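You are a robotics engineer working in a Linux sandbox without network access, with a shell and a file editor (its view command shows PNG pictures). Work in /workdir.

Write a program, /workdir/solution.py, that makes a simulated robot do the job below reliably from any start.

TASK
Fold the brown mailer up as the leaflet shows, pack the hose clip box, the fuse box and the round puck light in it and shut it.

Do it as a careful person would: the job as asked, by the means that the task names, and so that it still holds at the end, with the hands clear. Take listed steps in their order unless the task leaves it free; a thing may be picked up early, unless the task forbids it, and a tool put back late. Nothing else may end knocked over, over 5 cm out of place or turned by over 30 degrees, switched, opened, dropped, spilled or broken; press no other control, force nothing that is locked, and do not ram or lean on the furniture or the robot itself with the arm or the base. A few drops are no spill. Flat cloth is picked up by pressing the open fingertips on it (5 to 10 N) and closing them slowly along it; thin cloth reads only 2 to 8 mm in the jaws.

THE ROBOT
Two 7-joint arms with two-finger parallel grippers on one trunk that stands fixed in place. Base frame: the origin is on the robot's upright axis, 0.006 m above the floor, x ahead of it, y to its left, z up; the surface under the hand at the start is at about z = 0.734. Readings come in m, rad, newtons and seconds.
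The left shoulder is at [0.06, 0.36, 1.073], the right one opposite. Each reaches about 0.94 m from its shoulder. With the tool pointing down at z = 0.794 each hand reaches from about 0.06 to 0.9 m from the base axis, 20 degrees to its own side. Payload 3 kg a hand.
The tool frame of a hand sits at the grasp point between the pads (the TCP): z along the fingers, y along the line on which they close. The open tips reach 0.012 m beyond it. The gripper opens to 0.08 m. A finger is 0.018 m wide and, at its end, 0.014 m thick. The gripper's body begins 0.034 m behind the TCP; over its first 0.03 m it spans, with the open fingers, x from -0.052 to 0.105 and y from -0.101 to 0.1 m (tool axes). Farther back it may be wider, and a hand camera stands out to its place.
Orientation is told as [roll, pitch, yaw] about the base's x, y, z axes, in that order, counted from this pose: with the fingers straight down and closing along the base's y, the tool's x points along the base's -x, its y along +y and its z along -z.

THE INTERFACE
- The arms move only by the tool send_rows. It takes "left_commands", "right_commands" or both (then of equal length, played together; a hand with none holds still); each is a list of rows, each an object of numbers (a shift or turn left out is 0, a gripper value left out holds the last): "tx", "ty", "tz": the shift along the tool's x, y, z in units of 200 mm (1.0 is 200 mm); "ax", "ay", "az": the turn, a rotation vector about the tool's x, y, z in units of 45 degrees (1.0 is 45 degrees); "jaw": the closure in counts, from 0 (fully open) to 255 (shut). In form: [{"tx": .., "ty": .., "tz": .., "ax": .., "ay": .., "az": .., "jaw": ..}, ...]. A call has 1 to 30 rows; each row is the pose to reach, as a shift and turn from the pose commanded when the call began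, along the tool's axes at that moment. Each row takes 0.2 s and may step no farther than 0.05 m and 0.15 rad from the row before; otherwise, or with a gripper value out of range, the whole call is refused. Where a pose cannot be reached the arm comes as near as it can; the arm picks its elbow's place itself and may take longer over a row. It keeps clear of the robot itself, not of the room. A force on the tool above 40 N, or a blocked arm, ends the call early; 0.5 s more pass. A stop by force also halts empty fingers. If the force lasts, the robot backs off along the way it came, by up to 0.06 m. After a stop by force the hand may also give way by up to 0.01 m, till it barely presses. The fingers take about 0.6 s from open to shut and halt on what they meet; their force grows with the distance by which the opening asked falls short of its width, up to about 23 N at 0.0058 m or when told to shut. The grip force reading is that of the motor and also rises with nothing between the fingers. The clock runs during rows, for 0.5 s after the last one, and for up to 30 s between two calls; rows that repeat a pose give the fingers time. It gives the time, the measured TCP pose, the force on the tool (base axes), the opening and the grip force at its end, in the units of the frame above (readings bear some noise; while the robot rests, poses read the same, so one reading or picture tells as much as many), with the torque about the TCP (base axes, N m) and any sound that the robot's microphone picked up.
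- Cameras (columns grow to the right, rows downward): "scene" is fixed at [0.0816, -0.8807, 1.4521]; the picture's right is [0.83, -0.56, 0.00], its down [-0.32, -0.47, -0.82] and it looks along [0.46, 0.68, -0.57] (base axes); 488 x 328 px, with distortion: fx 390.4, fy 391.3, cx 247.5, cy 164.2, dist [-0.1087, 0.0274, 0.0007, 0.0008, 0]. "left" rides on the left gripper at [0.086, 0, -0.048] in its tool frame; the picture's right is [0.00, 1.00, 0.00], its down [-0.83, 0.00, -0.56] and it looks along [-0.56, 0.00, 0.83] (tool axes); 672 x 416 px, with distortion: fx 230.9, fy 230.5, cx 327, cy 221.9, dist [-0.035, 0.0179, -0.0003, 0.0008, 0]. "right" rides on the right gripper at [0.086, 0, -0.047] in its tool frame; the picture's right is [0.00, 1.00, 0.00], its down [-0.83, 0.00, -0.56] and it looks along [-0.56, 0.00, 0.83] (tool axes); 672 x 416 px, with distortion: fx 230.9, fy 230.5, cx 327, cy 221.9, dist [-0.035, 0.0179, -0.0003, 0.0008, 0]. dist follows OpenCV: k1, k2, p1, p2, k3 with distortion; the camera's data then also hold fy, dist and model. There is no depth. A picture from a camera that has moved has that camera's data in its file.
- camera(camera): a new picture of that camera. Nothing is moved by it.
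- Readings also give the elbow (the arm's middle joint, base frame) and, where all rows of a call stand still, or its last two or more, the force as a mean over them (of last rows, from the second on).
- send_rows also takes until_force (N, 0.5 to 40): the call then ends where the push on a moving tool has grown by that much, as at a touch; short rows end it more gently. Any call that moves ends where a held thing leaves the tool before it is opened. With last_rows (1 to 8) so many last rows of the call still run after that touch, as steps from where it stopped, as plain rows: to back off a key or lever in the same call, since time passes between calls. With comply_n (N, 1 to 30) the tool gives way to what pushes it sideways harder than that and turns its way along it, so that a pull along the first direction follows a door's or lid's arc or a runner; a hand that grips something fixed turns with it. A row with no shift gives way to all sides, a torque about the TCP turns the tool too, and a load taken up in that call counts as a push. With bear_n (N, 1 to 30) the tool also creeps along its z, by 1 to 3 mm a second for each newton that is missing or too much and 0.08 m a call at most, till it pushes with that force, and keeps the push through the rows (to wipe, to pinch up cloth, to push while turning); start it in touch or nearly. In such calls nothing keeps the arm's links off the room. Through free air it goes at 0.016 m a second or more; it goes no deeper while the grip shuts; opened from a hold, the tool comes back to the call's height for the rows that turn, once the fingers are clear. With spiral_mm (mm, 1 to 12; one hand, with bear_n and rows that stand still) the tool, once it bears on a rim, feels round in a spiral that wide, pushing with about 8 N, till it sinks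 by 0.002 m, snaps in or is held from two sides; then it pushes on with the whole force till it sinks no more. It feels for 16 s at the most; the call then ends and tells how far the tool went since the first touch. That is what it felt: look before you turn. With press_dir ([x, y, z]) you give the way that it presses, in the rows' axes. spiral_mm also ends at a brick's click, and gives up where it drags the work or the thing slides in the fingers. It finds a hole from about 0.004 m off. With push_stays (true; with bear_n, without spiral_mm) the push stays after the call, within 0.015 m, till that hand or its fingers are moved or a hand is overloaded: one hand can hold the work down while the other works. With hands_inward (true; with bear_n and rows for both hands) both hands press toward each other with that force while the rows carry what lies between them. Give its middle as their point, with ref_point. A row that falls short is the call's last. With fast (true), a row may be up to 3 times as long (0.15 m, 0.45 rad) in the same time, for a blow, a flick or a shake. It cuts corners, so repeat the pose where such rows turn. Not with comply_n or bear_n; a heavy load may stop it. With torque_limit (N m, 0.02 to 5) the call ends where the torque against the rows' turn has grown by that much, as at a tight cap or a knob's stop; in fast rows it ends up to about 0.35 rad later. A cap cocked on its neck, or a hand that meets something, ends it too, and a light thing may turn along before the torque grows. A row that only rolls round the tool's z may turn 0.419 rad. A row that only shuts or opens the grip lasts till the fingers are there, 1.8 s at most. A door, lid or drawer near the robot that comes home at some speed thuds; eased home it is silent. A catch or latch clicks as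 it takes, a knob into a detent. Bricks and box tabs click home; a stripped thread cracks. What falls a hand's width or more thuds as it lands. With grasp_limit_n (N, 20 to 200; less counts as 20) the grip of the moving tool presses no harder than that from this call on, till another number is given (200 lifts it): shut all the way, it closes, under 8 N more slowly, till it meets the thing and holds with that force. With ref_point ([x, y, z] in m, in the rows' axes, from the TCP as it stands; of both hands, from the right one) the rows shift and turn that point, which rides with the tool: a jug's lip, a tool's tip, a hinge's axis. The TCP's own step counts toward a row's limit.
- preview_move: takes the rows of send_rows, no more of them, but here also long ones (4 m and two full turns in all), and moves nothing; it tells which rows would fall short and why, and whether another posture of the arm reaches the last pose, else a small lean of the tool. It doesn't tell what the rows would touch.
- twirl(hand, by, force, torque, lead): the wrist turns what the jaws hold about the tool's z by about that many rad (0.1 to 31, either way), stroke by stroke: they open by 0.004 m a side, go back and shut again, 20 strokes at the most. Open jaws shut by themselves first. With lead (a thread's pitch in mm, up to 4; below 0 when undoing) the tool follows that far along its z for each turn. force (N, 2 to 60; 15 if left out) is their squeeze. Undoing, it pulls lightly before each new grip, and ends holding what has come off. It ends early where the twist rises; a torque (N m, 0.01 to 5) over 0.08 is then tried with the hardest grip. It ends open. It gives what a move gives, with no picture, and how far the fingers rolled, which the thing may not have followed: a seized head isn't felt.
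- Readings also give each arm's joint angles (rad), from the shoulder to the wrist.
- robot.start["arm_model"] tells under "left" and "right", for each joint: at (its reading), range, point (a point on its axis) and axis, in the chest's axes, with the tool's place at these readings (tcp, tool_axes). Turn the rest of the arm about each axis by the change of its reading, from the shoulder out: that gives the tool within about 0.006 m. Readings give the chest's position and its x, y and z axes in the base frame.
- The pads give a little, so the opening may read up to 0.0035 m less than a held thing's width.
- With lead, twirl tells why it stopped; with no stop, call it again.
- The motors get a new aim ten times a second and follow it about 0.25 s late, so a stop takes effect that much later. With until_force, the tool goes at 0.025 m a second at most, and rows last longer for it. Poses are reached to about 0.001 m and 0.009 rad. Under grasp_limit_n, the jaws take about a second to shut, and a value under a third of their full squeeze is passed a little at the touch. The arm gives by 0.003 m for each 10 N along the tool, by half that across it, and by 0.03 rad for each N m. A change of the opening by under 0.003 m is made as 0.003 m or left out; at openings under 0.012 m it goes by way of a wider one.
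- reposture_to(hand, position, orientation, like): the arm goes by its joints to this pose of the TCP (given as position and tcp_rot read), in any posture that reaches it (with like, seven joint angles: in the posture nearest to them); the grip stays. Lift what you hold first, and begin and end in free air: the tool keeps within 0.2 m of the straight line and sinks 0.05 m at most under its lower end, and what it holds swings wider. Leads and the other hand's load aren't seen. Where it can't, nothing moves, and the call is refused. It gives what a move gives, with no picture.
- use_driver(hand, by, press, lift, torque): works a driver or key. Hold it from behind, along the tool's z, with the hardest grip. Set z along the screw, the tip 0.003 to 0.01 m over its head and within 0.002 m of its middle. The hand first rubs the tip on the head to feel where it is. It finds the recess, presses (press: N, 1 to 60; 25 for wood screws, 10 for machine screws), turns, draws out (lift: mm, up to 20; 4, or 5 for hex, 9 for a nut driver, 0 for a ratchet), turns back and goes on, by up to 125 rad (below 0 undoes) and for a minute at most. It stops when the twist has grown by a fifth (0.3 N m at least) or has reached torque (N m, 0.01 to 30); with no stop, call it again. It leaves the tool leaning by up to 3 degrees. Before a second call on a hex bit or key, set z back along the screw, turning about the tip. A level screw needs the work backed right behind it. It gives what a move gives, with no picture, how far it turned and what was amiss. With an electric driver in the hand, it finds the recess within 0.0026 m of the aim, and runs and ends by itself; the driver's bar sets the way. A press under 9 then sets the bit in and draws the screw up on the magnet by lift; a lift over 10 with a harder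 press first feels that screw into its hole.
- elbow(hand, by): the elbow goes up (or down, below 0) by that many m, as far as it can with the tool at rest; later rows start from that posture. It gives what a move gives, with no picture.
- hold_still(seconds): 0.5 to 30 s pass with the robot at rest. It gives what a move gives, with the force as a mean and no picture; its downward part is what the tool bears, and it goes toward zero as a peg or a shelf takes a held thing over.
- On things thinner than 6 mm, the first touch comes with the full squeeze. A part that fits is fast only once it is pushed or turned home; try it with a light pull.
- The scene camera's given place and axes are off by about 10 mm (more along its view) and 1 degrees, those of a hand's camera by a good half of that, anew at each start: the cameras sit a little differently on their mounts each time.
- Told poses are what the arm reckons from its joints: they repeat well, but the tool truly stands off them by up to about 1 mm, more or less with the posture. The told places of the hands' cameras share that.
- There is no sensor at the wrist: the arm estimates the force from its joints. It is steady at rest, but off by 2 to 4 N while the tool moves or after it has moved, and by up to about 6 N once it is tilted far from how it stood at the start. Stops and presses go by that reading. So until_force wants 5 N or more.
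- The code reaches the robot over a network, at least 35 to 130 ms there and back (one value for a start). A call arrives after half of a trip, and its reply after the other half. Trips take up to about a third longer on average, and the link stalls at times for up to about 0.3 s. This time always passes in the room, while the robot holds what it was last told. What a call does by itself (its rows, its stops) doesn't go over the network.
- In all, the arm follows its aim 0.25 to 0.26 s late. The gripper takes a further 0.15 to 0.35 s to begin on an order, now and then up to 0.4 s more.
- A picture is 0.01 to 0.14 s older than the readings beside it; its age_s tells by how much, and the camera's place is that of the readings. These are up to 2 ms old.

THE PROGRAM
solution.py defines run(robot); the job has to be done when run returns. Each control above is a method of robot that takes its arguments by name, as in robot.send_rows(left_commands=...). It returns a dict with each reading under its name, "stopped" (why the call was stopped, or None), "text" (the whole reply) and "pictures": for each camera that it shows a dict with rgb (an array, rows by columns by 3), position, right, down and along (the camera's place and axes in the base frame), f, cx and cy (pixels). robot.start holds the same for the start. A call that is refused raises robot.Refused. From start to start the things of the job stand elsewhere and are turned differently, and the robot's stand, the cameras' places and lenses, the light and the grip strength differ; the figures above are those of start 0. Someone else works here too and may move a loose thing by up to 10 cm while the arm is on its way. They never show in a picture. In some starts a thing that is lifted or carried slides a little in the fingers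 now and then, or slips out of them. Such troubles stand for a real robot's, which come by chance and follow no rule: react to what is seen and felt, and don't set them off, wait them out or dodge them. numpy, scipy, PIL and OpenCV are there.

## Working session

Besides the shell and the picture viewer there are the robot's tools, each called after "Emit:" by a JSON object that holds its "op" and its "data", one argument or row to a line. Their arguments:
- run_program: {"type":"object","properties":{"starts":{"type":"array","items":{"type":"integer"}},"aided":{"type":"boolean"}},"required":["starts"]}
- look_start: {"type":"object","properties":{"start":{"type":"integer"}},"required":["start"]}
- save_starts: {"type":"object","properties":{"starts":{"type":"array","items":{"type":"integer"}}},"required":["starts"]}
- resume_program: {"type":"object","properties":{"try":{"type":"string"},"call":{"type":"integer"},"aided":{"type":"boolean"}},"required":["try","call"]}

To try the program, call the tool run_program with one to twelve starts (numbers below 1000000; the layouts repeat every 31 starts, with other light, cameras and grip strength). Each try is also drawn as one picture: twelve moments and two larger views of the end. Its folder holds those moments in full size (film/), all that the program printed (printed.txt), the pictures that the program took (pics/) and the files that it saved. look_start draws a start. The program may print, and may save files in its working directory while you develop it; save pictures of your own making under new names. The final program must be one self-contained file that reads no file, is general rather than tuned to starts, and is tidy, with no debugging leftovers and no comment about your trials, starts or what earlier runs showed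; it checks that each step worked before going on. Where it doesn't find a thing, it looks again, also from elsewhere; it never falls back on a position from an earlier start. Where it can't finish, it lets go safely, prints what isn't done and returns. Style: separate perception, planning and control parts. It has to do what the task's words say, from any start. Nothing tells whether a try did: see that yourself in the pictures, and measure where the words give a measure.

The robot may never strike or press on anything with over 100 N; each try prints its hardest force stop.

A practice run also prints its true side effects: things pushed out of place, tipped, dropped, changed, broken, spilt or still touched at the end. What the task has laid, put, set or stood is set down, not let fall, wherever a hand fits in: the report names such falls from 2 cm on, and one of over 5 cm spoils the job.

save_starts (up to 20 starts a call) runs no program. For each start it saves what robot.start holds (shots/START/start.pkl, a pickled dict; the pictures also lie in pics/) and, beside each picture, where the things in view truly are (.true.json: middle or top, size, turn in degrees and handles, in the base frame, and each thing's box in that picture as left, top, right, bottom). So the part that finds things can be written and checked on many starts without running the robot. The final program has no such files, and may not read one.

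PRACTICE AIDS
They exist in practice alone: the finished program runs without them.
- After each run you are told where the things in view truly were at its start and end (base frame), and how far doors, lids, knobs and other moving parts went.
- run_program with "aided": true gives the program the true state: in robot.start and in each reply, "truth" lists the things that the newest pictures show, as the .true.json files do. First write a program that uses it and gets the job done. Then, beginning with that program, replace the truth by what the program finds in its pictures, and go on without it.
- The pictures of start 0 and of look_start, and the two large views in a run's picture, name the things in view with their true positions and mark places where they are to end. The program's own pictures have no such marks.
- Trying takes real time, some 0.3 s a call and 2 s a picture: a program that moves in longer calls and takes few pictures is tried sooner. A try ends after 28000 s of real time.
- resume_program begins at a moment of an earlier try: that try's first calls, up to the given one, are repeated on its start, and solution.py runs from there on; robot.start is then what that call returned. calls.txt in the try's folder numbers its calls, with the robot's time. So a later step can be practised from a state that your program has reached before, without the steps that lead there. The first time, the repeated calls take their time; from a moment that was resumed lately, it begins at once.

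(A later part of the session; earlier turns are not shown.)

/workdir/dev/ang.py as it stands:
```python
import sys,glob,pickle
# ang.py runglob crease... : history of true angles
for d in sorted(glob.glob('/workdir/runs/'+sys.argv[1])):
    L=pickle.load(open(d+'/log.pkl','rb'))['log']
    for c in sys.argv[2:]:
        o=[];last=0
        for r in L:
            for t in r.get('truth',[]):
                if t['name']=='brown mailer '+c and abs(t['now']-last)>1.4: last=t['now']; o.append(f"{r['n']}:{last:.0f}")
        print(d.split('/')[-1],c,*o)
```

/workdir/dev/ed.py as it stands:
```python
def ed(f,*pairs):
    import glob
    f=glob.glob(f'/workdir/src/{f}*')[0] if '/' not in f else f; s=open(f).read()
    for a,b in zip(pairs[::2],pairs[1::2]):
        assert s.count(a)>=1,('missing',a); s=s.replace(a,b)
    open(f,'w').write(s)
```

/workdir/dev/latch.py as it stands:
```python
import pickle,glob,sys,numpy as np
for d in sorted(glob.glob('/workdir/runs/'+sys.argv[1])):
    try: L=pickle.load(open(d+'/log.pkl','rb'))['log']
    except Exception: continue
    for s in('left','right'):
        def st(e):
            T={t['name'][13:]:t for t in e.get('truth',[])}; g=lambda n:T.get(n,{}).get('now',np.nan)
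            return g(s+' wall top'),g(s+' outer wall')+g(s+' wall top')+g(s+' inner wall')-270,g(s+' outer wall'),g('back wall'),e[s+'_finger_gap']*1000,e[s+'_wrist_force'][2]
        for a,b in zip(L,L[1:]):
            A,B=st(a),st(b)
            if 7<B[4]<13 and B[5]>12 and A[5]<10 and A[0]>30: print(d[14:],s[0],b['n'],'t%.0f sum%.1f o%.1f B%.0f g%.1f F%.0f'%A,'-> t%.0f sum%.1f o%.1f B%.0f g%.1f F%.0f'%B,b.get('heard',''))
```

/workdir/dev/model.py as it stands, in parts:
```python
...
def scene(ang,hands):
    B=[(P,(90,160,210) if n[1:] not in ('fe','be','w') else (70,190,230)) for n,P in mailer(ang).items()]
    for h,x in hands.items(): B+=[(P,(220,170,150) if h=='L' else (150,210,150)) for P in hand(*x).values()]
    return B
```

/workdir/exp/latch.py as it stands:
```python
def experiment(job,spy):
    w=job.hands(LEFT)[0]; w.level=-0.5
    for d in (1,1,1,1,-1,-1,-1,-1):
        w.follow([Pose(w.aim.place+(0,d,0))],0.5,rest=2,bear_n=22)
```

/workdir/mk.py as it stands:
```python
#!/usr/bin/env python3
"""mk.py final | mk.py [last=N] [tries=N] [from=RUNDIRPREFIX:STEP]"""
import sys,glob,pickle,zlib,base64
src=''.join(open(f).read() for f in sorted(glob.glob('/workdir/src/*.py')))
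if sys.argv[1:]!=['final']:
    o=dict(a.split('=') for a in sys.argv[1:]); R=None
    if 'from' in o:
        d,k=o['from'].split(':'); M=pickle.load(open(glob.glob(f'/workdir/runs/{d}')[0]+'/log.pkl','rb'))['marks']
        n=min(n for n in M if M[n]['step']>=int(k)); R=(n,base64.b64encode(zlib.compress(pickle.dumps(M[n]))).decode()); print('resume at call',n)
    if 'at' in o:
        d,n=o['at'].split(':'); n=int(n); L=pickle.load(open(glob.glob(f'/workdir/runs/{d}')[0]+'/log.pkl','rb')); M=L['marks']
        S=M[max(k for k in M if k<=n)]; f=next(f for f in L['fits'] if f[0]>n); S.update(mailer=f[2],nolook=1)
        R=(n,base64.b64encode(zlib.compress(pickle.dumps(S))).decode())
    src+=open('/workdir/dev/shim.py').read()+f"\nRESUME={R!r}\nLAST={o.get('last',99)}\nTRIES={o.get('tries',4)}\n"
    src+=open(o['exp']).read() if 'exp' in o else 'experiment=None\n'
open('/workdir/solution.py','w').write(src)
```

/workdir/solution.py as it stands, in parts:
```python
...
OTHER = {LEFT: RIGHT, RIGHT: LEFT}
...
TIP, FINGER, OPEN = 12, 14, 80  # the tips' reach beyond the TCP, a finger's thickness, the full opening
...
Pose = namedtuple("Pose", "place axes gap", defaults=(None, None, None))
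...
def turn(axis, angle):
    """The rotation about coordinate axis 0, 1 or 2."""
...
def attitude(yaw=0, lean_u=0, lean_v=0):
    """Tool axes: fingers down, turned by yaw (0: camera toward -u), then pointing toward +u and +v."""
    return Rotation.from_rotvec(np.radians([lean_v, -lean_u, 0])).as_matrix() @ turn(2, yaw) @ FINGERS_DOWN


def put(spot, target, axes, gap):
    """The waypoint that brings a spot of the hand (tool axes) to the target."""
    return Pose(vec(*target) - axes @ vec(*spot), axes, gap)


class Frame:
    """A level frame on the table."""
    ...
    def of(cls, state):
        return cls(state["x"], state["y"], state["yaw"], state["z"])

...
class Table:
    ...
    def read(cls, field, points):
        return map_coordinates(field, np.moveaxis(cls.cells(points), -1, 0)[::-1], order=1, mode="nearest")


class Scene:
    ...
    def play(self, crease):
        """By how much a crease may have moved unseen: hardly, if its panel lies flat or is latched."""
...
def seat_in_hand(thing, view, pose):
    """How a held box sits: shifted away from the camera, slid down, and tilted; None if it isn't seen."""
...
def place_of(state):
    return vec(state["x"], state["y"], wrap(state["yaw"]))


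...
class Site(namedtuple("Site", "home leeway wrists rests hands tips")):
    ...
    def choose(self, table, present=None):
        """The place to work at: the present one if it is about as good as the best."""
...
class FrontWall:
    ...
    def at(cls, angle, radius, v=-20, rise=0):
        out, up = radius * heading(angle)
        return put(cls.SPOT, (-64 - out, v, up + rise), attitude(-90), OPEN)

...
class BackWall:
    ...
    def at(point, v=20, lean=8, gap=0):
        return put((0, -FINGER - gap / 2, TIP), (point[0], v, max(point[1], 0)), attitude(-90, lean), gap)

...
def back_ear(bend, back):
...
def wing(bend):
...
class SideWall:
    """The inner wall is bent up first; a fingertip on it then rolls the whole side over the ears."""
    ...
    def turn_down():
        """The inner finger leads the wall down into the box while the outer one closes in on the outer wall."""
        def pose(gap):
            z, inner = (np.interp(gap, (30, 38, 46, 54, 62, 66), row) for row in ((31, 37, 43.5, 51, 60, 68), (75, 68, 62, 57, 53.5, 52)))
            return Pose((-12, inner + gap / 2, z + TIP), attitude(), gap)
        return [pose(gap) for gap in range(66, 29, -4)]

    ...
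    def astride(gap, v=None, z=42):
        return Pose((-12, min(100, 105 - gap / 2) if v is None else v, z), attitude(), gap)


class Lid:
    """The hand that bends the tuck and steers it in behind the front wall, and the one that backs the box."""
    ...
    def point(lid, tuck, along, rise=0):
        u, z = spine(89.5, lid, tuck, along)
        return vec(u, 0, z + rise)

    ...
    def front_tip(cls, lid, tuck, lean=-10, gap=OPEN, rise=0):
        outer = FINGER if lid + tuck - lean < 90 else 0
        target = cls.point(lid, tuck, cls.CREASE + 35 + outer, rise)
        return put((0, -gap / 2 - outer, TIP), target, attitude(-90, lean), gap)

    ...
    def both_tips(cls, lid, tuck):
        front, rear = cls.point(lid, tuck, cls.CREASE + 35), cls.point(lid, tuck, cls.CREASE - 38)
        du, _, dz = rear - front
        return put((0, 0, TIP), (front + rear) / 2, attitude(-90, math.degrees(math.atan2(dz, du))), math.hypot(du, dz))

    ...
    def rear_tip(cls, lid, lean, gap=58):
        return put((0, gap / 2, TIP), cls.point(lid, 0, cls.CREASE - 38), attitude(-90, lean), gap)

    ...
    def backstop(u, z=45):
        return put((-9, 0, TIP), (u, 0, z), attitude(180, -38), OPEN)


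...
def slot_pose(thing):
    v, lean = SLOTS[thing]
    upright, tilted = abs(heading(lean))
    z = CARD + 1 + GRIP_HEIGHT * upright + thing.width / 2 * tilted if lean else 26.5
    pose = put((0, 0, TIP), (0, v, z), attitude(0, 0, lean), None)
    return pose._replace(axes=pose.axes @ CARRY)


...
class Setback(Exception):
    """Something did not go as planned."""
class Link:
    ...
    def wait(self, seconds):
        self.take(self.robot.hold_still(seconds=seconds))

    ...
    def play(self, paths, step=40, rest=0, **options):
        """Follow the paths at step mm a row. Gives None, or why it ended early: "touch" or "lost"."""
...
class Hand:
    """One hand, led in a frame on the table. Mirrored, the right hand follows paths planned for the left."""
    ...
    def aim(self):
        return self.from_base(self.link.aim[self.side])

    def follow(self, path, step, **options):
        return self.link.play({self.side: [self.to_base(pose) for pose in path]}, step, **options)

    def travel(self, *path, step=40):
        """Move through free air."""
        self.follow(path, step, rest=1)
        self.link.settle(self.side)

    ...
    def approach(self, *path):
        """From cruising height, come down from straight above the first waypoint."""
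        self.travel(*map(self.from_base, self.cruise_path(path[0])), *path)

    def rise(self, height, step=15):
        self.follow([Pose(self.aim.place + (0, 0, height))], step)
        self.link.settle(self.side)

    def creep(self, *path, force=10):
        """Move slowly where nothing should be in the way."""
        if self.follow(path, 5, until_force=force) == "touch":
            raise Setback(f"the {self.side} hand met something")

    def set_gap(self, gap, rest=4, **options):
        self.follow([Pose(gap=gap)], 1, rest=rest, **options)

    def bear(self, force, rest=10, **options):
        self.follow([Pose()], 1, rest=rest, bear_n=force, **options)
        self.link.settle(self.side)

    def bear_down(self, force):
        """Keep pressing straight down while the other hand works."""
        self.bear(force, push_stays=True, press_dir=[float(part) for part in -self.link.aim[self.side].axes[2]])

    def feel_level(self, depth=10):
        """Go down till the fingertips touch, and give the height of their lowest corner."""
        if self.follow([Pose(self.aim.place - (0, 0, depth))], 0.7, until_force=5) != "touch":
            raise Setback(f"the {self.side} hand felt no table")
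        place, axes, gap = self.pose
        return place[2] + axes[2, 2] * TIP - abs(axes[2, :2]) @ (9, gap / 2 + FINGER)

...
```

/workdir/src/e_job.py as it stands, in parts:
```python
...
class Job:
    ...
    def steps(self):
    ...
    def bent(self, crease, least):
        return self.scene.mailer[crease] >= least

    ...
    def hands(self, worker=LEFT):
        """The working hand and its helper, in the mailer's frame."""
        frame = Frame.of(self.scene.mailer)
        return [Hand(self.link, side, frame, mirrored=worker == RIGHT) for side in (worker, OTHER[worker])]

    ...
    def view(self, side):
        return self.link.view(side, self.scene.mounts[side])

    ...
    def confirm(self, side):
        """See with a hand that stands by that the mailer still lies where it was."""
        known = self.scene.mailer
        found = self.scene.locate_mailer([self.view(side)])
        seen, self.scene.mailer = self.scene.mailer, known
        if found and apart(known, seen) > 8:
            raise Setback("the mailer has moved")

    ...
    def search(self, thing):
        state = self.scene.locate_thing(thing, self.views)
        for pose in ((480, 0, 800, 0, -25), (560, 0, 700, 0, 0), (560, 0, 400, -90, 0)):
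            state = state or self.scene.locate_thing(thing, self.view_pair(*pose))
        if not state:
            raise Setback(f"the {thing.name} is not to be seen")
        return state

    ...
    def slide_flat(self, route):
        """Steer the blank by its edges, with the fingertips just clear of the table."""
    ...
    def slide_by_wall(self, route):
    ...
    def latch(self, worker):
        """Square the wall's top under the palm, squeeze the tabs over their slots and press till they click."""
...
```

```bash
cd /workdir && grep -v "pick+\|approach\|creep\|find_table\|THING" runs/065_start104/out.txt | cut -c1-220 | head -60
```

```text
[1] survey+2.play L(460 279 1079.4) F(-1 0 0) g80.0 R(650 -170 1080.4) F(0 2 0) g80.0 
[12] survey+11.feel_level L(22 -1 15.7) F(0 -0 3) g0.0 |M -2 -1 -1 y-0|
[13] survey+11.feel_level L(22 -1 14.4) F(-0 -1 2) g0.0 |M -2 -1 -1 y-0| stopped in row 8 (left hand): TOUCH
SURVEY [628.5 100.4 -99.6] 744.6 |M 0 1 -0 y-0| [ 1.6 -0.8 -5.  -0.5  0.1 -0.7] [ 3.2 -2.5 -5.8 -0.1  0.2 -0. ] sites [510.   0.   0.] [450.  40.   0.] [540.   0.   0.] [520.   0.   0.] [540.   0.   0.] [510. -10.  90.]
== 0 raise the front wall @25
[33] carry+1.follow R(530 41 45.0) F(-2 -0 -0) g44.8 |M 0 1 -0 y-0|
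[34] carry+1.follow R(531 42 21.9) F(1 -2 0) g44.8 |M 0 1 -0 y-0|
[35] set_aside+11.set_gap R(531 42 22.3) F(1 -1 1) g69.8 |M 0 1 -0 y-0|
  [41] SEE2  [628.8 100.6 -99.6] |M 1 0 -0 y-0| 294/0.99
[47] slide_flat+9.follow L(-84 177 15.2) F(1 0 2) g0.0 |M 1 0 -0 y-0|
[51] slide_flat+9.follow R(82 -180 13.9) F(2 -1 1) g0.0 |M 1 0 -0 y-0|
[52] slide_flat+10.play L(-122 -35 13.2) F(-0 1 2) g0.0 R(255 -139 13.5) F(-0 -2 0) g0.0 |M 60 -95 -0 y47|
[53] slide_flat+10.play L(-43 -214 13.0) F(1 1 0) g0.0 R(281 13 14.2) F(0 -1 -0) g0.0 |M 122 -116 -0 y97|
  [62] SEE2  [493.5   0.7  -2.7] |M 1 -1 -0 y-0| 295/0.98
[69] slide_flat+9.follow L(-85 177 13.2) F(1 1 0) g0.0 |M 1 -1 -0 y-0|
[73] slide_flat+9.follow R(84 -177 13.2) F(-2 1 -1) g0.0 |M 1 -1 -0 y-0|
[74] slide_flat+10.play L(-76 173 13.0) F(-1 0 -0) g0.0 R(110 -174 13.3) F(-2 -0 -2) g0.0 |M 3 -1 -0 y1|
  [83] SEE2  [495.8  -0.1  -2.2] |M 0 -1 -0 y0| 293/0.99
[90] slide_flat+9.follow L(-85 178 13.1) F(-1 -0 0) g0.0 |M 0 -1 -0 y0|
[94] slide_flat+9.follow R(85 -178 13.6) F(-2 1 2) g0.0 |M 0 -1 -0 y0|
[95] slide_flat+10.play L(-77 175 12.9) F(-1 -2 -0) g0.0 R(105 -174 13.2) F(-3 -0 0) g0.0 |M 0 0 -0 y0|
  [104] SEE2  [496.    0.2  -2.1] |M 0 -0 -0 y0| 290/0.99
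[111] slide_flat+9.follow L(-85 178 13.5) F(0 0 0) g0.0 |M 0 -0 -0 y0|
[115] slide_flat+9.follow R(85 -177 12.9) F(1 -0 -1) g0.0 |M 0 -0 -0 y0|
[116] slide_flat+10.play L(-77 175 13.5) F(-3 0 0) g0.0 R(105 -174 12.8) F(-1 1 -0) g0.0 |M 0 -0 -0 y0|
  [125] SEE2  [496.    0.9  -2. ] |M 0 0 -0 y0| 291/0.99
[131] slide_flat+9.follow L(-85 178 13.4) F(-1 -0 0) g0.0 |M 0 0 -0 y0|
[135] slide_flat+9.follow R(85 -178 13.0) F(-2 -0 0) g0.0 |M 0 0 -0 y0|
[136] slide_flat+10.play L(-77 173 13.2) F(0 -1 1) g0.0 R(105 -175 13.5) F(-1 3 2) g0.0 |M 1 -1 -0 y0|
  [145] SEE2  [496.3   0.1  -2. ] |M 1 -0 -0 y0| 292/0.99
[152] slide_flat+9.follow L(-85 178 13.0) F(0 -0 1) g0.0 |M 1 -0 -0 y0|
[156] slide_flat+9.follow R(84 -177 12.2) F(1 1 -0) g0.0 |M 1 -0 -0 y0|
[157] slide_flat+10.play L(-77 175 13.2) F(-1 0 2) g0.0 R(103 -174 12.2) F(-1 1 0) g0.0 |M 1 -0 -0 y0|
  [166] SEE2  [496.2   1.3  -2. ] |M 1 -0 -0 y0| 291/0.99
[173] slide_flat+9.follow L(-84 179 13.2) F(0 -1 -0) g0.0 |M 1 -0 -0 y0|
[177] slide_flat+9.follow R(85 -178 12.9) F(-1 1 -2) g0.0 |M 1 -0 -0 y0|
[178] slide_flat+10.play L(-77 174 13.3) F(-1 -0 -0) g0.0 R(104 -175 13.2) F(-1 0 -1) g0.0 |M 1 -0 -0 y0|
  [187] SEE2  [496.3   1.2  -2. ] |M 1 -0 -0 y0| 295/0.99
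[193] slide_flat+9.follow L(-85 178 13.1) F(-1 -1 1) g0.0 |M 1 -0 -0 y0|
[197] slide_flat+9.follow R(85 -177 13.2) F(-1 0 -0) g0.0 |M 1 -0 -0 y0|
[198] slide_flat+10.play L(-77 174 13.4) F(-2 -1 -1) g0.0 R(104 -175 13.1) F(-2 -0 -1) g0.0 |M 1 -1 -0 y0|
  [207] SEE2  [496.3   0.9  -1.9] |M 1 -1 -0 y-0| 289/0.99
[214] slide_flat+9.follow L(-84 178 13.1) F(-0 -0 2) g0.0 |M 1 -1 -0 y-0|
[218] slide_flat+9.follow R(84 -178 12.7) F(-0 1 -0) g0.0 |M 1 -1 -0 y-0|
[219] slide_flat+10.play L(-77 175 13.5) F(-1 -0 -0) g0.0 R(104 -175 13.4) F(-3 1 -1) g0.0 |M 1 -1 -0 y-0|
  [228] SEE2  [496.5   0.8  -1.9] |M 1 -1 -0 y-0| 292/0.99
[235] slide_flat+9.follow L(-85 179 13.1) F(-2 -1 2) g0.0 |M 1 -1 -0 y-0|
[239] slide_flat+9.follow R(85 -178 13.0) F(-0 0 0) g0.0 |M 1 -1 -0 y-0|
[240] slide_flat+10.play L(-77 175 13.3) F(-0 2 0) g0.0 R(104 -175 13.3) F(-1 0 1) g0.0 |M 1 -1 -0 y-0|
  [249] SEE2  [496.6   0.9  -1.9] |M 0 -1 -0 y-0| 292/0.99
[256] slide_flat+9.follow L(-85 178 13.3) F(1 -2 1) g0.0 |M 0 -1 -0 y-0|
[260] slide_flat+9.follow R(85 -177 13.3) F(-1 0 -0) g0.0 |M 0 -1 -0 y-0|
[261] slide_flat+10.play L(-77 174 13.8) F(-1 -3 1) g0.0 R(104 -175 13.5) F(-2 0 -0) g0.0 |M 0 -1 -0 y-0|
  [270] SEE2  [496.7   1.3  -2.1] |M 0 -0 -0 y0| 294/0.99
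[276] slide_flat+9.follow L(-84 178 13.1) F(1 -2 2) g0.0 |M 0 -0 -0 y0|
[280] slide_flat+9.follow R(85 -177 12.8) F(-0 1 -1) g0.0 |M 0 -0 -0 y0|
[281] slide_flat+10.play L(-77 173 13.6) F(-2 -0 0) g0.0 R(104 -175 13.2) F(-3 0 0) g0.0 |M 0 -1 -0 y0|
  [290] SEE2  [496.7   1.   -2. ] |M 0 0 -0 y0| 293/0.99
[297] slide_flat+9.follow L(-85 178 13.4) F(-0 0 2) g0.0 |M 0 0 -0 y0|
[301] slide_flat+9.follow R(84 -177 12.8) F(0 0 -1) g0.0 |M 0 0 -0 y0|
```

```bash
cd /workdir && grep -A34 "^\[253\]" runs/065_start10/out.txt | grep -v "grip_card\|SEE1\|grip_front\|bear_down" | cut -c1-180 | head -40; echo; grep -H "roll_side+1[0-4]" runs/065_start{1,14}/out.txt | cut -c6-150 | head -20
```

```text
[253] roll_side+10.follow L(-30 302 13.4) F(1 1 -1) g65.8 |M -0 -1 0 y0| Li=11 Lt=2
[254] roll_side+11.follow L(-30 248 68.9) F(1 2 -0) g65.5 |M 1 -1 0 y0| Li=52 Lo=2 Lt=16
[255] roll_side+12.follow L(-11 214 66.2) F(1 1 3) g65.5 |M 2 -2 0 y-1| Li=87 Lo=-0 Lt=14
[256] roll_side+13.follow L(-12 85 86.0) F(-0 1 1) g65.8 |M 2 -1 0 y-1| Lbe=89 Lfe=89 Lo=85 Lt=12
[257] roll_side+14.creep L(-11 83 63.4) F(1 0 0) g42.3 |M 2 -1 0 y-1| Li=113 Lo=89 stopped in row 9 (left hand): TOUCH
While trying to roll in the left wall: the left hand met something
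  [267] SEE2  [539.1  -0.3   0.6] |M -0 -1 0 y0| 256/0.90 F=83(90) Lo=41(46) Lt=-0(4) Li=88(58)
[276] roll_side+4.approach L(-31 306 42.6) F(0 -0 0) g66.1 |M -0 -1 0 y0| Li=58 Lt=4
[277] roll_side+5.creep L(-31 306 16.8) F(2 -0 0) g66.1 |M -0 -1 0 y0|
[278] roll_side+6.find_table L(-31 306 12.1) F(1 0 -0) g66.1 |M -0 -1 0 y0| stopped in row 11 (left hand): TOUCH
[279] roll_side+11.follow L(-30 248 67.9) F(0 1 -2) g66.1 |M -0 -1 0 y0| Lo=46
[280] roll_side+12.follow L(-12 214 65.2) F(0 1 1) g66.1 |M -0 -1 0 y0| Li=70 Lo=52
[281] roll_side+13.follow L(-11 86 85.6) F(1 0 1) g65.8 |M -0 -1 0 y0| Lbe=90 Lfe=90 Li=86 Lo=90 Lt=9
[282] roll_side+14.creep L(-11 90 44.8) F(-1 0 7) g28.6 |M -0 -1 0 y0| Li=131 Lt=20
[283] roll_side+15.follow L(-11 98 43.2) F(1 -1 1) g14.3 |M -0 -1 0 y0| Li=121 Lt=52 stopped in row 5 (left hand): the held thing left the tool
[284] latch+4.follow L(-12 99 42.4) F(1 -1 0) g38.6 |M -0 -1 0 y0| Li=119 Lt=40
[285] latch+5.bear L(-12 95 36.6) F(-5 -1 26) g38.4 |M -0 -1 0 y0| B=84 Li=70 Lt=90
[286] latch+6.rise L(-12 98 38.4) F(-0 -2 3) g38.6 |M -0 -1 0 y0| Li=84 Lt=76
[287] latch+9.follow L(-12 100 40.7) F(0 -3 0) g9.0 |M -0 -1 0 y0| Li=112 Lt=68
[288] latch+10.set_gap L(-12 100 41.0) F(0 -0 -0) g9.2 |M -0 0 0 y0|
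[289] latch+11.bear L(-12 99 38.7) F(-5 3 20) g11.2 |M -0 0 0 y0| Li=108
[290] latch+12.set_gap L(-11 99 39.1) F(-0 0 1) g34.4 |M 1 -1 0 y0| Li=98 Lt=66
[291] latch+13.bear L(-11 98 36.7) F(-6 0 24) g34.4 |M 1 -1 0 y0| Li=72 Lt=91
[292] latch+14.rise L(-10 100 42.2) F(1 -1 -0) g34.4 |M -0 -1 0 y0| Li=90 Lt=73
[293] latch+4.follow L(-13 98 41.6) F(1 -0 0) g38.6 |M -0 -1 0 y0| Lt=69
[294] latch+5.bear L(-12 96 36.4) F(-7 1 26) g38.6 |M -0 -1 0 y0| Li=69 Lt=91
[295] latch+6.rise L(-12 98 37.8) F(-1 -1 1) g38.6 |M -0 -1 0 y0| Li=80 Lt=80
[296] latch+9.follow L(-12 100 41.7) F(1 -2 -1) g9.0 |M -0 -1 0 y0| Li=112 Lt=68
[297] latch+10.set_gap L(-13 100 42.2) F(1 -2 -1) g10.6 |M -0 -1 0 y0| Li=109

065_start1/out.txt:[237] roll_side+10.follow L(-31 301 12.6) F(-0 -1 4) g66.0 |M 1 -1 -0 y-0| Li=12 Lt=0
065_start1/out.txt:[238] roll_side+11.follow L(-31 248 68.6) F(1 2 1) g65.8 |M 1 -1 -0 y-0| Li=56 Lt=14
065_start1/out.txt:[239] roll_side+12.follow L(-12 213 66.0) F(0 1 5) g65.8 |M 3 -2 -0 y-1| Li=92 Lt=12
065_start1/out.txt:[240] roll_side+13.follow L(-12 85 85.7) F(2 2 2) g66.0 |M 2 -1 -0 y-0| Lbe=88 Lfe=89 Li=93 Lo=81 Lt=9
065_start1/out.txt:[241] roll_side+14.creep L(-12 89 44.1) F(0 -3 3) g30.6 |M 2 -1 -0 y-0| Lbe=90 Li=131 Lo=90 Lt=19
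065_start1/out.txt:[344] roll_side+10.follow R(-30 -301 13.4) F(2 -1 -1) g66.9 |M 1 2 -0 y0| Ri=11 Rt=2
065_start1/out.txt:[345] roll_side+11.follow R(-30 -248 68.4) F(1 -4 -0) g66.7 |M -0 2 -0 y0| Ri=52 Ro=2 Rt=16
065_start1/out.txt:[346] roll_side+12.follow R(-11 -214 66.1) F(1 -3 1) g66.7 |M 3 3 -0 y1| Ri=87 Ro=-0 Rt=14
065_start1/out.txt:[347] roll_side+13.follow R(-11 -86 86.0) F(0 -1 1) g66.7 |M 2 2 -0 y1| Rbe=89 Rfe=89 Ro=84 Rt=12
065_start1/out.txt:[348] roll_side+14.creep R(-12 -90 43.6) F(2 0 3) g28.8 |M 2 2 -0 y0| Ri=140 Ro=90
065_start14/out.txt:[276] roll_side+10.follow L(-31 302 12.6) F(-2 -0 1) g65.9 |M -1 -1 -1 y-0| Li=11 Lt=2
065_start14/out.txt:[277] roll_side+11.follow L(-31 248 68.0) F(-2 3 2) g65.5 |M -1 -1 -1 y-0| Li=52 Lo=2 Lt=16
065_start14/out.txt:[278] roll_side+12.follow L(-11 215 65.1) F(-1 2 1) g65.9 |M 1 -2 -1 y-1| Li=87 Lo=0 Lt=14
065_start14/out.txt:[279] roll_side+13.follow L(-11 86 85.5) F(-1 2 0) g65.9 |M 0 -2 -1 y-0| Lbe=88 Lfe=89 Lo=84 Lt=12
065_start14/out.txt:[280] roll_side+14.creep L(-12 90 43.5) F(-2 -3 2) g28.5 |M 0 -1 -1 y-0| Lbe=90 Li=134 Lo=90 Lt=18
065_start14/out.txt:[352] roll_side+10.follow R(-31 -301 13.1) F(-1 -0 1) g65.9 |M 1 2 -1 y-0| Ri=10 Rt=2
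065_start14/out.txt:[353] roll_side+11.follow R(-31 -249 68.0) F(-1 -2 1) g65.5 |M -0 2 -1 y-0| Ri=51 Ro=2 Rt=16
065_start14/out.txt:[354] roll_side+12.follow R(-12 -214 65.1) F(-0 -1 1) g65.9 |M 3 3 -1 y2| Ri=88 Ro=0 Rt=14
065_start14/out.txt:[355] roll_side+13.follow R(-12 -85 85.1) F(-1 -1 2) g65.9 |M 2 2 -1 y1| Rbe=89 Ri=85 Ro=88 Rt=12
065_start14/out.txt:[356] roll_side+14.creep R(-12 -90 42.8) F(0 0 2) g30.4 |M 2 2 -1 y1| Rfe=90 Ri=139 Ro=90
```

```bash
cd /workdir && grep -A90 "^\[297\]" runs/065_start10/out.txt | grep  "latch+11\|latch+13\|While\|SEE2\|STOP\|roll_side+1[345]" | cut -c1-170 | head -30; python3 dev/latch.py '065_*' | cut -c1-200; python3 dev/ang.py 065_start10 'back wall' 'front wall' 'lid' | cut -c1-400
```

```text
[298] latch+11.bear L(-12 100 38.8) F(-1 -2 4) g10.4 |M -0 0 0 y0| stopped in row 3 (left hand): LIMIT 40 N
While trying to roll in the left wall: stopped in row 3 (left hand): the force on the tool passed its limit at 40 N (the readings are from after the stop); the commanded 
  [309] SEE2  [538.5  -0.4   0.9] |M 1 -1 0 y0| 272/0.97 Lbe=84(90) Lo=89(90) Lt=89(69) Li=91(109)
[324] roll_side+13.follow L(-11 85 85.9) F(1 1 -0) g65.5 |M -0 0 0 y0|
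[325] roll_side+14.creep L(-11 85 80.8) F(0 -0 3) g58.0 |M -0 0 0 y0| Li=59 Lt=57 stopped in row 5 (left hand): TOUCH
While trying to roll in the left wall: the left hand met something
  [335] SEE2  [536.5   0.1   1.1] |M 1 -0 0 y-0| 288/0.98 F=85(90) Lo=51(51) Lt=51(54) Li=91(59)
STOPPED could not roll in the left wall
065_start1 l 248 t66 sum0.0 o90.1 B84 g9.2 F3 -> t80 sum-0.3 o89.7 B88 g9.9 F22 click, click
065_start1 r 355 t69 sum-0.1 o90.1 Bnan g9.4 F0 -> t82 sum0.6 o90.3 Bnan g10.6 F20 click, click
065_start10 l 289 t69 sum0.0 o90.0 B84 g9.2 F-0 -> t69 sum-3.0 o90.1 B84 g11.2 F24 
065_start14 l 287 t69 sum0.0 o90.0 B85 g9.4 F-1 -> t87 sum0.0 o89.6 B88 g9.7 F21 click, click
065_start14 r 363 t69 sum0.0 o90.0 Bnan g9.4 F1 -> t82 sum0.0 o89.7 Bnan g9.7 F22 click, click
065_start20 l 264 t69 sum0.0 o90.0 B84 g9.4 F-1 -> t84 sum0.1 o89.7 B88 g9.9 F22 click, click
065_start20 r 355 t72 sum-0.2 o89.9 Bnan g10.3 F0 -> t89 sum0.7 o90.3 Bnan g10.8 F20 click, click
065_start26 l 303 t69 sum-1.7 o89.9 B85 g10.6 F0 -> t90 sum0.3 o89.9 B88 g11.0 F23 click, click
065_start26 r 419 t69 sum-0.9 o90.0 Bnan g9.9 F1 -> t69 sum-0.9 o90.2 Bnan g10.4 F24 
065_start26 r 428 t70 sum0.0 o90.0 Bnan g9.3 F-1 -> t70 sum-2.1 o89.9 Bnan g10.6 F21 
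065_start29 l 283 t68 sum-0.2 o90.0 B85 g9.4 F-0 -> t87 sum0.1 o89.7 B88 g10.7 F21 click, click
065_start29 r 374 t69 sum0.0 o90.0 Bnan g9.8 F-1 -> t82 sum0.6 o90.3 Bnan g10.7 F22 click, click
065_start6 l 265 t70 sum-0.2 o90.0 B84 g10.4 F1 -> t89 sum0.6 o90.3 B88 g10.7 F23 click, click
065_start10 back wall 152:37 156:136 157:141 158:144 159:86 175:84 189:82 195:64 225:65 227:64 228:86 246:84 274:82 285:84 319:83
065_start10 front wall 74:12 76:141 77:142 78:83 110:90 112:83 175:89 177:83 191:90 205:83 225:90 233:83 246:90 261:83 274:90 329:83
065_start10 lid 152:18 154:16 156:8
```

```bash
cd /workdir && grep -B9 -A12 "felt no table" runs/065_start29/out.txt | cut -c1-180 | head -30; grep SURVEY runs/065_start29/out.txt; grep -c "SEE1 FAILED" runs/065*/out.txt
```

```text
  [78] SEE2  [404.7  78.7   2.3] |M 0 0 -0 y-0| 315/0.99
[81] pin+2.approach L(31 68 51.8) F(0 0 -0) g80.0 |M 0 0 -0 y-0|
[82] pin+3.creep L(33 69 20.7) F(1 -1 -0) g80.0 |M 0 0 -0 y-0|
[83] pin+4.feel_level L(33 69 17.5) F(1 -1 -0) g80.0 |M 0 0 -0 y-0| stopped in row 10 (left hand): TOUCH
[84] pin+5.bear_down L(33 69 17.0) F(-5 2 19) g79.7 |M 0 0 -0 y-0|
  [85] SEE1  [404.9  79.2   2.2] |M 0 -0 -0 y-0| 89/0.99
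[86] raise_front_wall+3.approach R(-196 21 43.5) F(1 -0 0) g79.7 |M 0 0 -0 y-0|
[87] raise_front_wall+4.creep R(-194 20 16.7) F(-2 -1 3) g79.7 |M 0 0 -0 y-0|
[88] raise_front_wall+5.find_table R(-194 20 11.6) F(-1 -1 6) g79.7 |M 0 0 -0 y-0|
While trying to raise the front wall: the right hand felt no table
  [97] SEE2  [404.9  78.3   2.2] |M 0 1 -0 y-0| 303/0.99 F=1
[99] pin+2.approach L(31 68 50.3) F(-0 -0 0) g80.0 |M 0 1 -0 y-0|
[100] pin+3.creep L(32 67 21.8) F(1 1 -0) g80.0 |M 0 1 -0 y-0|
[101] pin+4.feel_level L(33 67 17.1) F(1 0 1) g80.0 |M 0 1 -0 y-0| stopped in row 11 (left hand): TOUCH
[102] pin+5.bear_down L(33 67 16.8) F(-5 3 20) g80.0 |M 0 1 -0 y-0|
  [103] SEE1  [405.4  79.    2.2] |M -0 0 -0 y-0| 88/0.99
[104] raise_front_wall+3.approach R(-193 21 40.5) F(-1 -1 -1) g79.7 |M 0 1 -0 y-0|
[105] raise_front_wall+4.creep R(-195 21 16.9) F(0 -0 0) g79.7 |M 0 1 -0 y-0|
[106] raise_front_wall+5.find_table R(-195 20 12.2) F(-1 -2 -0) g79.7 |M 0 1 -0 y-0| stopped in row 11 (right hand): TOUCH
[107] raise_front_wall+7.follow R(-183 20 12.4) F(-7 -3 3) g78.0 |M 2 1 -0 y-0|
[108] raise_front_wall+8.follow R(-180 20 63.4) F(1 -0 0) g79.7 |M 4 0 -0 y-0| F=14
[109] raise_front_wall+9.follow R(-188 -92 12.9) F(-0 -2 0) g79.7 |M 4 0 -0 y-0|
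SURVEY [389.3   9.9  13.6] 746.9 |M -0 0 -0 y0| [-0.9 -6.9 10.  -0.  -0.4  0.1] [-5.9  3.1 -0.3 -0.1  0.2 -0.2] sites [420.  80.   0.] [440. 140.  -5.] [540. 120.   0.] [510. 240.  -5.] [520. 220.   0.] [510.  50.  90.]
runs/065_start1/out.txt:0
runs/065_start10/out.txt:0
runs/065_start104/out.txt:0
runs/065_start14/out.txt:0
runs/065_start20/out.txt:0
runs/065_start26/out.txt:0
runs/065_start29/out.txt:2
runs/065_start6/out.txt:0
```

```bash
cd /workdir && cat e.sh && ./e.sh <<'E'
ed('d','''    def play(self, paths, step=40, rest=0, **options):
        """Follow the paths at step mm a row. Gives None, or why it ended early: "touch" or "lost"."""
''','''    def play(self, paths, step=40, rest=0, resumes=3, **options):
        """Follow the paths at step mm a row. Gives None, or why it ended early: "touch" or "lost"."""
''','''            if stopped or astray:
                raise''','''            if stopped and "near the other arm" in stopped and resumes:
                row = first + int(re.search(r"row (\\d+)", stopped)[1])
                return self.play({side: poses[row - 1:] for side, poses in steps.items()}, step / 2, 0, resumes - 1, **options)
            if stopped or astray:
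                raise''','def feel_level(self, depth=10)','def feel_level(self, depth=14)',
'''    def bear(self, force, rest=10, **options):
        self.follow([Pose()], 1, rest=rest, bear_n=force, **options)
''','''    def bear(self, force, rest=10, **options):
        """Press along the tool. A hard push begins as a light one, which lands softly."""
        if force > 20:
            self.follow([Pose()], 1, rest=3, bear_n=10)
        self.follow([Pose()], 1, rest=rest, bear_n=force, **options)
''')
ed('a','import math\n','import math\nimport re\n')
ed('c','''    def choose(self, table, present=None):
        """The place to work at: the present one if it is about as good as the best."""''','''    def choose(self, table, present=None, slack=0):
        """The place to work at: the present one if its cost is within the slack of the best one's."""''','costs.min() + 15','costs.min() + slack',
'''    """Paths for the shut fingers in two opposite notches of the flat blank, as far as the hands can follow it."""
''','''    """Paths for the shut fingers in two opposite notches of the flat blank, as far as the hands can follow it."""
    last_step = route[-1] - route[-2]
    route = np.vstack([route, route[-1] + NOTCH_PLAY * last_step / max(np.linalg.norm(last_step * (1, 1, 3.4)), 1)])

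''','''HUB = (20, 0)  #''','''NOTCH_PLAY = 5  # by which the blank lags behind the fingers that steer it
HUB = (20, 0)  #''',
'''    def front_tip(cls, lid, tuck, lean=-10, gap=OPEN, rise=0):
        outer = FINGER if lid + tuck - lean < 90 else 0
        target = cls.point(lid, tuck, cls.CREASE + 35 + outer, rise)
        return put((0, -gap / 2 - outer, TIP), target, attitude(-90, lean), gap)
''','''    def front_tip(cls, lid, tuck, rise=0):
        """One fingertip on the tuck, the other just behind the lid."""
        lean, gap = np.interp(lid, (22, 34, 50, 60), (-10, -2, 14, 24)), 45
        outer = FINGER if lid + tuck - lean < 90 else 0
        target = cls.point(lid, tuck, cls.CREASE + 35 + outer, rise)
        return put((0, -gap / 2 - outer, TIP), target, attitude(-90, lean), gap)

    @classmethod
    def swing(cls, start):
        """The push on the tuck holds the box down while the lid's crease gives."""
        stages = [(2, 65), (5, 80), (10, 90), (16, 95), (22, 95), (28, 92), (34, 87), (40, 82), (45, 78)]
        return [cls.front_tip(*stage) for stage in stages if stage[0] > start] + [cls.front_tip(max(start, 50), 75)]
''')
ed('e','''        self.views = []  # the latest look from above
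''','''        self.views = []  # the latest look from above
        self.load = None  # the thing last picked up
''','''

def attempt(name, act):''','''# way: the base-frame poses by which the hand has come since it took the thing.
Load = namedtuple("Load", "hand thing way")


def attempt(name, act):''',
'self.bent(ear, 50) for ear','self.bent(ear, EAR_IN) for ear','TRIES = 4\n','TRIES = 4\nEAR_IN = 76  # an ear that is bent less bars the side wall\n',
'''        """Let go and take the hands up and aside, the higher one first."""
''','''        """Let go and take the hands up and aside, the higher one first."""
        if self.load and self.holds_load():
            attempt(f"put the {self.load.thing.name} back", self.put_back)
        self.load = None
''','''                    if 1.5 < hand.pose.gap < 20:
                        hand.set_gap(45)
''','''                    if 1.5 < hand.pose.gap < 20:
                        hand.set_gap(45)
''',
'''        table = self.scene.table
        for _ in range(14):
            mailer = self.scene.mailer
            present = place_of(mailer)
            goal = site.choose(table, present)
''','''        table, slack = self.scene.table, 15
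        for _ in range(14):
            mailer = self.scene.mailer
            present = place_of(mailer)
            goal = present if self.bent("back wall", 60) and self.bent("lid", 15) else site.choose(table, present, slack)
''','''                elif self.bent("front wall", 60):
                    self.slide_by_wall(route)
                else:
                    self.slide_flat(route)
''','''                else:
                    slack *= 1.6
                    (self.slide_by_wall if self.bent("front wall", 60) else self.slide_flat)(route)
''',
'''    def fold_ears(self, side):''','''    def lead_round(self, worker, name, pose_at, top):
        """Take a flap between the fingers from its free end, bend it to the top angle and let the crease set."""
        first = np.interp(self.scene.mailer[name], (0, 40, 90), (-19, 30, 80))
        start, outward = pose_at(first), turn(2, max(first, 0))
        worker.approach(start._replace(place=start.place + outward @ (-30, 90, 80)), Pose(start.place + outward @ (0, 50, 10)))
        worker.creep(start)
        worker.follow([pose_at(a) for a in np.arange(top, first, -10)[::-1]], 12)
        self.link.wait(5)
        worker.follow([pose_at(a) for a in np.linspace(top - 20, 80, 5)], 15)

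    def fold_ears(self, side):''',
'back ear", 50)','back ear", EAR_IN)','front ear", 50)','front ear", EAR_IN)',
'''            start = back_ear(-19, tipped[0])
            worker.approach(start._replace(place=start.place + (-40, 90, 90)), Pose(start.place + (0, 50, 0)))
            worker.creep(start)
            worker.follow([back_ear(a, np.interp(a, [0, 90, 150], tipped)) for a in range(-10, 151, 10)], 12)
            self.link.wait(5)
            worker.follow([back_ear(a, tipped[-1]) for a in (130, 110, 90, 80)], 15)
''','''            self.lead_round(worker, f"{side} back ear", lambda a: back_ear(a, np.interp(a, (0, 90, 150), tipped)), 150)
''','''        start = wing(-19)
        worker.approach(start._replace(place=start.place + (-20, 90, 60)), Pose(start.place + (0, 50, 20)))
        worker.creep(start)
        worker.follow([wing(a) for a in (*range(-10, 91, 10), *np.linspace(100, 162, 7))], 12)
        self.link.wait(5)
        worker.follow([wing(a) for a in (140, 120, 100, 90, 80)], 15)
''','''        self.lead_round(worker, f"{side} wing", wing, 162)
''',
'''        helper.bear_down(15)
        worker.approach(SideWall.at((259, 30)))
''','''        helper.bear_down(15)
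        if self.bent(f"{side} outer wall", 82):
            worker.approach(SideWall.astride(50, 97, 110))
            worker.creep(SideWall.astride(50, 97, 46))
        else:
            self.roll_up(worker)
        for _ in range(5):
            if self.latch(worker):
                self.scene.latched.add(side)
                self.scene.mailer.update(walls, **dict.fromkeys(("front wall", "back wall", f"{side} front ear", f"{side} back ear"), 89.5))
                break
        worker.set_gap(44)
        worker.rise(70)
        worker.travel(Pose((-30, 220, 170)))

    def roll_up(self, worker):
        worker.approach(SideWall.at((259, 30)))
''','''        if not self.bent(f"{side} inner wall", 12):''','''        if not self.bent(f"{worker.side} inner wall", 12):''',
'''        worker.creep(*SideWall.turn_down(), force=18)
        worker.follow([SideWall.astride(gap, z=43) for gap in (26, 20, 14)], 40, rest=3)
        if self.latch(worker):
            self.scene.latched.add(side)
            self.scene.mailer.update(walls, **dict.fromkeys(("front wall", "back wall", f"{side} front ear", f"{side} back ear"), 89.5))
        worker.set_gap(44)
        worker.rise(70)
        worker.travel(Pose((-30, 220, 170)))
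''','''        if worker.follow(SideWall.turn_down(), 5, until_force=18):
            worker.creep(*SideWall.turn_down(worker.pose.gap + 4), force=24)
        worker.follow([SideWall.astride(gap, z=43) for gap in (26, 20, 14)], 40, rest=3)
''','''        before = self.link.clicks
        for _ in range(5):
            worker.follow([SideWall.astride(38, 99)], 40, rest=3)
            worker.bear(28, 25)
            worker.rise(13)
            if self.link.clicks >= before + 2:
                return True
            worker.follow([SideWall.astride(gap) for gap in (26, 18, 12, 0)], 40, rest=3)
            worker.set_gap(9.6, 5)
            worker.bear(22, 12)
            worker.set_gap(34)
            worker.bear(26, 12)
            worker.rise(16)
            if self.link.clicks >= before + 2:
                return True
        return False
''','''        def square():
            worker.follow([SideWall.astride(38, 99)], 40, rest=3)
            worker.bear(28, 25)

        def squeeze():
            worker.follow([SideWall.astride(gap) for gap in (26, 18, 12, 0)], 40, rest=3)
            worker.set_gap(9.6, 5)
            worker.bear(22, 12)
            worker.set_gap(34)
            worker.bear(26, 12)

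        before = self.link.clicks
        for press, lift in 6 * ((square, 13), (squeeze, 16)):
            worker.rise(lift if attempt("latch the wall", press) else 5)
            if self.link.clicks >= before + 2:
                return True
        return False
''','''        for _ in range(5):
            if self.latch(worker):
                self.scene.latched.add(side)
                self.scene.mailer.update(walls, **dict.fromkeys(("front wall", "back wall", f"{side} front ear", f"{side} back ear"), 89.5))
                break
''','''        if self.latch(worker):
            squared = ("front wall", "back wall", f"{side} front ear", f"{side} back ear")
            self.scene.latched.add(side)
            self.scene.mailer.update(walls, **dict.fromkeys(squared, 89.5))
''',
'''        if not self.holds(hand, thing):
            hand.set_gap(OPEN)
            raise Setback(f"the grip missed the {thing.name}")
        return hand

    @staticmethod
    def holds(hand, thing):
        return -8 < hand.pose.gap - thing.width < 3

    def carry(self, hand, thing, path, step=20, **options):
        ended = hand.follow(path, step, **options)
        if ended == "lost" or not self.holds(hand, thing):
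            raise Setback(f"the {thing.name} slipped from the fingers")
        return ended
''','''        self.load = Load(hand, thing, [])
        if not self.holds_load():
            hand.set_gap(OPEN)
            raise Setback(f"the grip missed the {thing.name}")
        return hand

    def holds_load(self):
        return -8 < self.load.hand.pose.gap - self.load.thing.width < 3

    def carry(self, hand, *path):
        for pose in path:
            self.load.way.append(self.link.aim[hand.side]._replace(gap=None))
            if hand.follow([pose], 20) or not self.holds_load():
                raise Setback(f"the {self.load.thing.name} slipped from the fingers")

    def set_down(self, pose):
        hand, thing, _ = self.load
        hand.follow([pose], 4, until_force=7)
        hand.set_gap(thing.width + 24)

    def put_back(self):
        hand, _, way = self.load
        origin, *others = map(hand.from_base, way or [self.link.aim[hand.side]])
        for pose in others[::-1]:
            hand.follow([pose], 20)
        self.set_down(origin)
''','''        self.carry(hand, thing, [Pose((*point, start[2] + 23)) for point in (start[:2], via, spot)])
        self.carry(hand, thing, [Pose((*spot, start[2] + 0.5))], 4, until_force=7)
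        hand.set_gap(thing.width + 24)
''','''        self.carry(hand, *(Pose((*point, start[2] + 23)) for point in (start[:2], via, spot)))
        self.set_down(Pose((*spot, start[2] + 0.5)))
''','''        origin, frame = picker.aim._replace(gap=None), Frame.of(self.scene.mailer)
        hand, slot = Hand(self.link, picker.side, frame), slot_pose(thing)
''','''        origin = picker.aim.place[:2]
        hand, slot = Hand(self.link, picker.side, Frame.of(self.scene.mailer)), slot_pose(thing)
''','origin.place[:2], hand.to_base','origin, hand.to_base',
'''        way = [Pose((*origin.place[:2], 50), origin.axes), Pose((*via, 70))]
        try:
            self.carry(picker, thing, way)
            self.carry(hand, thing, [gate], rest=1)
            self.confirm(OTHER[hand.side])
            seat = None if thing.round else seat_in_hand(thing, self.view(hand.side), self.link.pose(hand.side))
            if seat and (abs(seat["shift"] - 2) > 9 or seat["drop"] > 7 or abs(seat["tilt"]) > 12):
                raise Setback(f"the {thing.name} has slid in the fingers")
        except Setback:
            if self.holds(picker, thing):
                self.carry(picker, thing, way[::-1])
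                self.carry(picker, thing, [origin], 4, until_force=7)
                picker.set_gap(OPEN)
            raise
''','''        self.carry(picker, Pose((*origin, 50)), Pose((*via, 70)))
        self.carry(hand, gate)
        self.confirm(OTHER[hand.side])
        seat = None if thing.round else seat_in_hand(thing, self.view(hand.side), self.link.pose(hand.side))
        if seat and (abs(seat["shift"] - 2) > 9 or seat["drop"] > 7 or abs(seat["tilt"]) > 12):
            raise Setback(f"the {thing.name} has slid in the fingers")
''','self.carry(hand, thing, [Pose(above, slot.axes)])','self.carry(hand, Pose(above, slot.axes))',
'''        helper, worker = self.hands()
        helper.approach(Lid.backstop(245, 115))
        worker.approach(Lid.front_tip(0, 50, rise=20))
        swing = [(0, 50), (2, 65), (5, 80), (10, 90), (16, 95), (22, 95), (28, 90), (34, 85),
                 (40, 82, -3, 72), (45, 78, 4, 66), (50, 75, 12, 60)]
        worker.follow([Lid.front_tip(*stage) for stage in swing], 8)
        helper.travel(Lid.backstop(110), Lid.backstop(85), step=20)
        helper.follow([Lid.backstop(65.8)], 3)
        worker.follow([Lid.front_tip(50, tuck, 14, gap) for tuck, gap in ((85, 56), (95, 52), (105, 48), (113, 44))], 4, rest=2)
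        worker.follow([Lid.both_tips(lid, tuck) for lid, tuck in ((55, 113), (60, 113), (65, 113), (71, 110))], 5)
        worker.follow([Lid.rear_tip(71, lean, gap) for lean, gap in ((24, 48), (16, 54), (8, 58))], 3, rest=2)
        helper.travel(Lid.backstop(200, 100))
''','''        helper, worker = self.hands()
        lid, tuck = np.clip(self.scene.mailer["lid"], 0, 58), self.scene.mailer["tuck"]
        helper.approach(Lid.backstop(245, 115))
        worker.approach(Lid.front_tip(lid, tuck, rise=30))
        self.confirm(worker.side)
        worker.creep(Lid.front_tip(lid, tuck), *Lid.swing(lid), force=20)
        helper.travel(Lid.backstop(110), Lid.backstop(85), step=20)
        helper.follow([Lid.backstop(65.8)], 3)
        lid = max(lid, 50)
        try:
            worker.creep(*(Lid.front_tip(lid, tuck) for tuck in (85, 95, 105, 113)), force=20)
            worker.creep(*(Lid.both_tips(a, 113) for a in (55, 60, 65) if a > lid), Lid.both_tips(71, 110), force=20)
            worker.follow([Lid.rear_tip(71, lean, gap) for lean, gap in ((24, 48), (16, 54), (8, 58))], 3, rest=2)
        except Setback:
            worker.set_gap(OPEN)
            raise
        finally:
            helper.travel(Lid.backstop(200, 100))
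''')
ed('c','''    def turn_down():''','''    def turn_down(widest=66):''','''for gap in range(66, 29, -4)]''','''for gap in range(66, 29, -4) if gap <= max(widest, 30)]''')
E
./mk.py tries=3 && python3 -c "import ast;ast.parse(open('solution.py').read())" && grep -n "self.holds(\|carry(" src/e_job.py
```

```text
#!/bin/bash
cd /workdir; (cat dev/ed.py; cat) | python3 -
419:    def carry(self, hand, *path):
446:        self.carry(hand, *(Pose((*point, start[2] + 23)) for point in (start[:2], via, spot)))
457:        self.carry(picker, Pose((*origin, 50)), Pose((*via, 70)))
458:        self.carry(hand, gate)
464:        self.carry(hand, Pose(above, slot.axes))
```

```bash
cd /workdir && ./e.sh <<'E'
ed('d','''Gives None, or why it ended early: "touch" or "lost"."""''','''Tells whether a touch that was asked for ended them."""''',
'''            if stopped and "held thing" in stopped:
                return "lost"
''','','''                return "touch"
            if stopped and "near the other arm" in stopped and resumes:''','''                return True
            if stopped and resumes and ("near the other arm" in stopped or "held thing" in stopped):''','''its aim")
        return None''','''its aim")
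        return False''',''' until_force=force) == "touch":''',''' until_force=force):''','''        if self.follow([Pose(self.aim.place - (0, 0, depth))], 0.7, until_force=5) != "touch":''','''        if not self.follow([Pose(self.aim.place - (0, 0, depth))], 0.7, until_force=5):''')
ed('e','''            if hand.follow([pose], 20) or not self.holds_load():''','''            hand.follow([pose], 20, rest=1)
            if not self.holds_load():''')
E
grep -n '"lost"\|"touch"' src/*.py; ./mk.py tries=3
```

```text
(no output)
```

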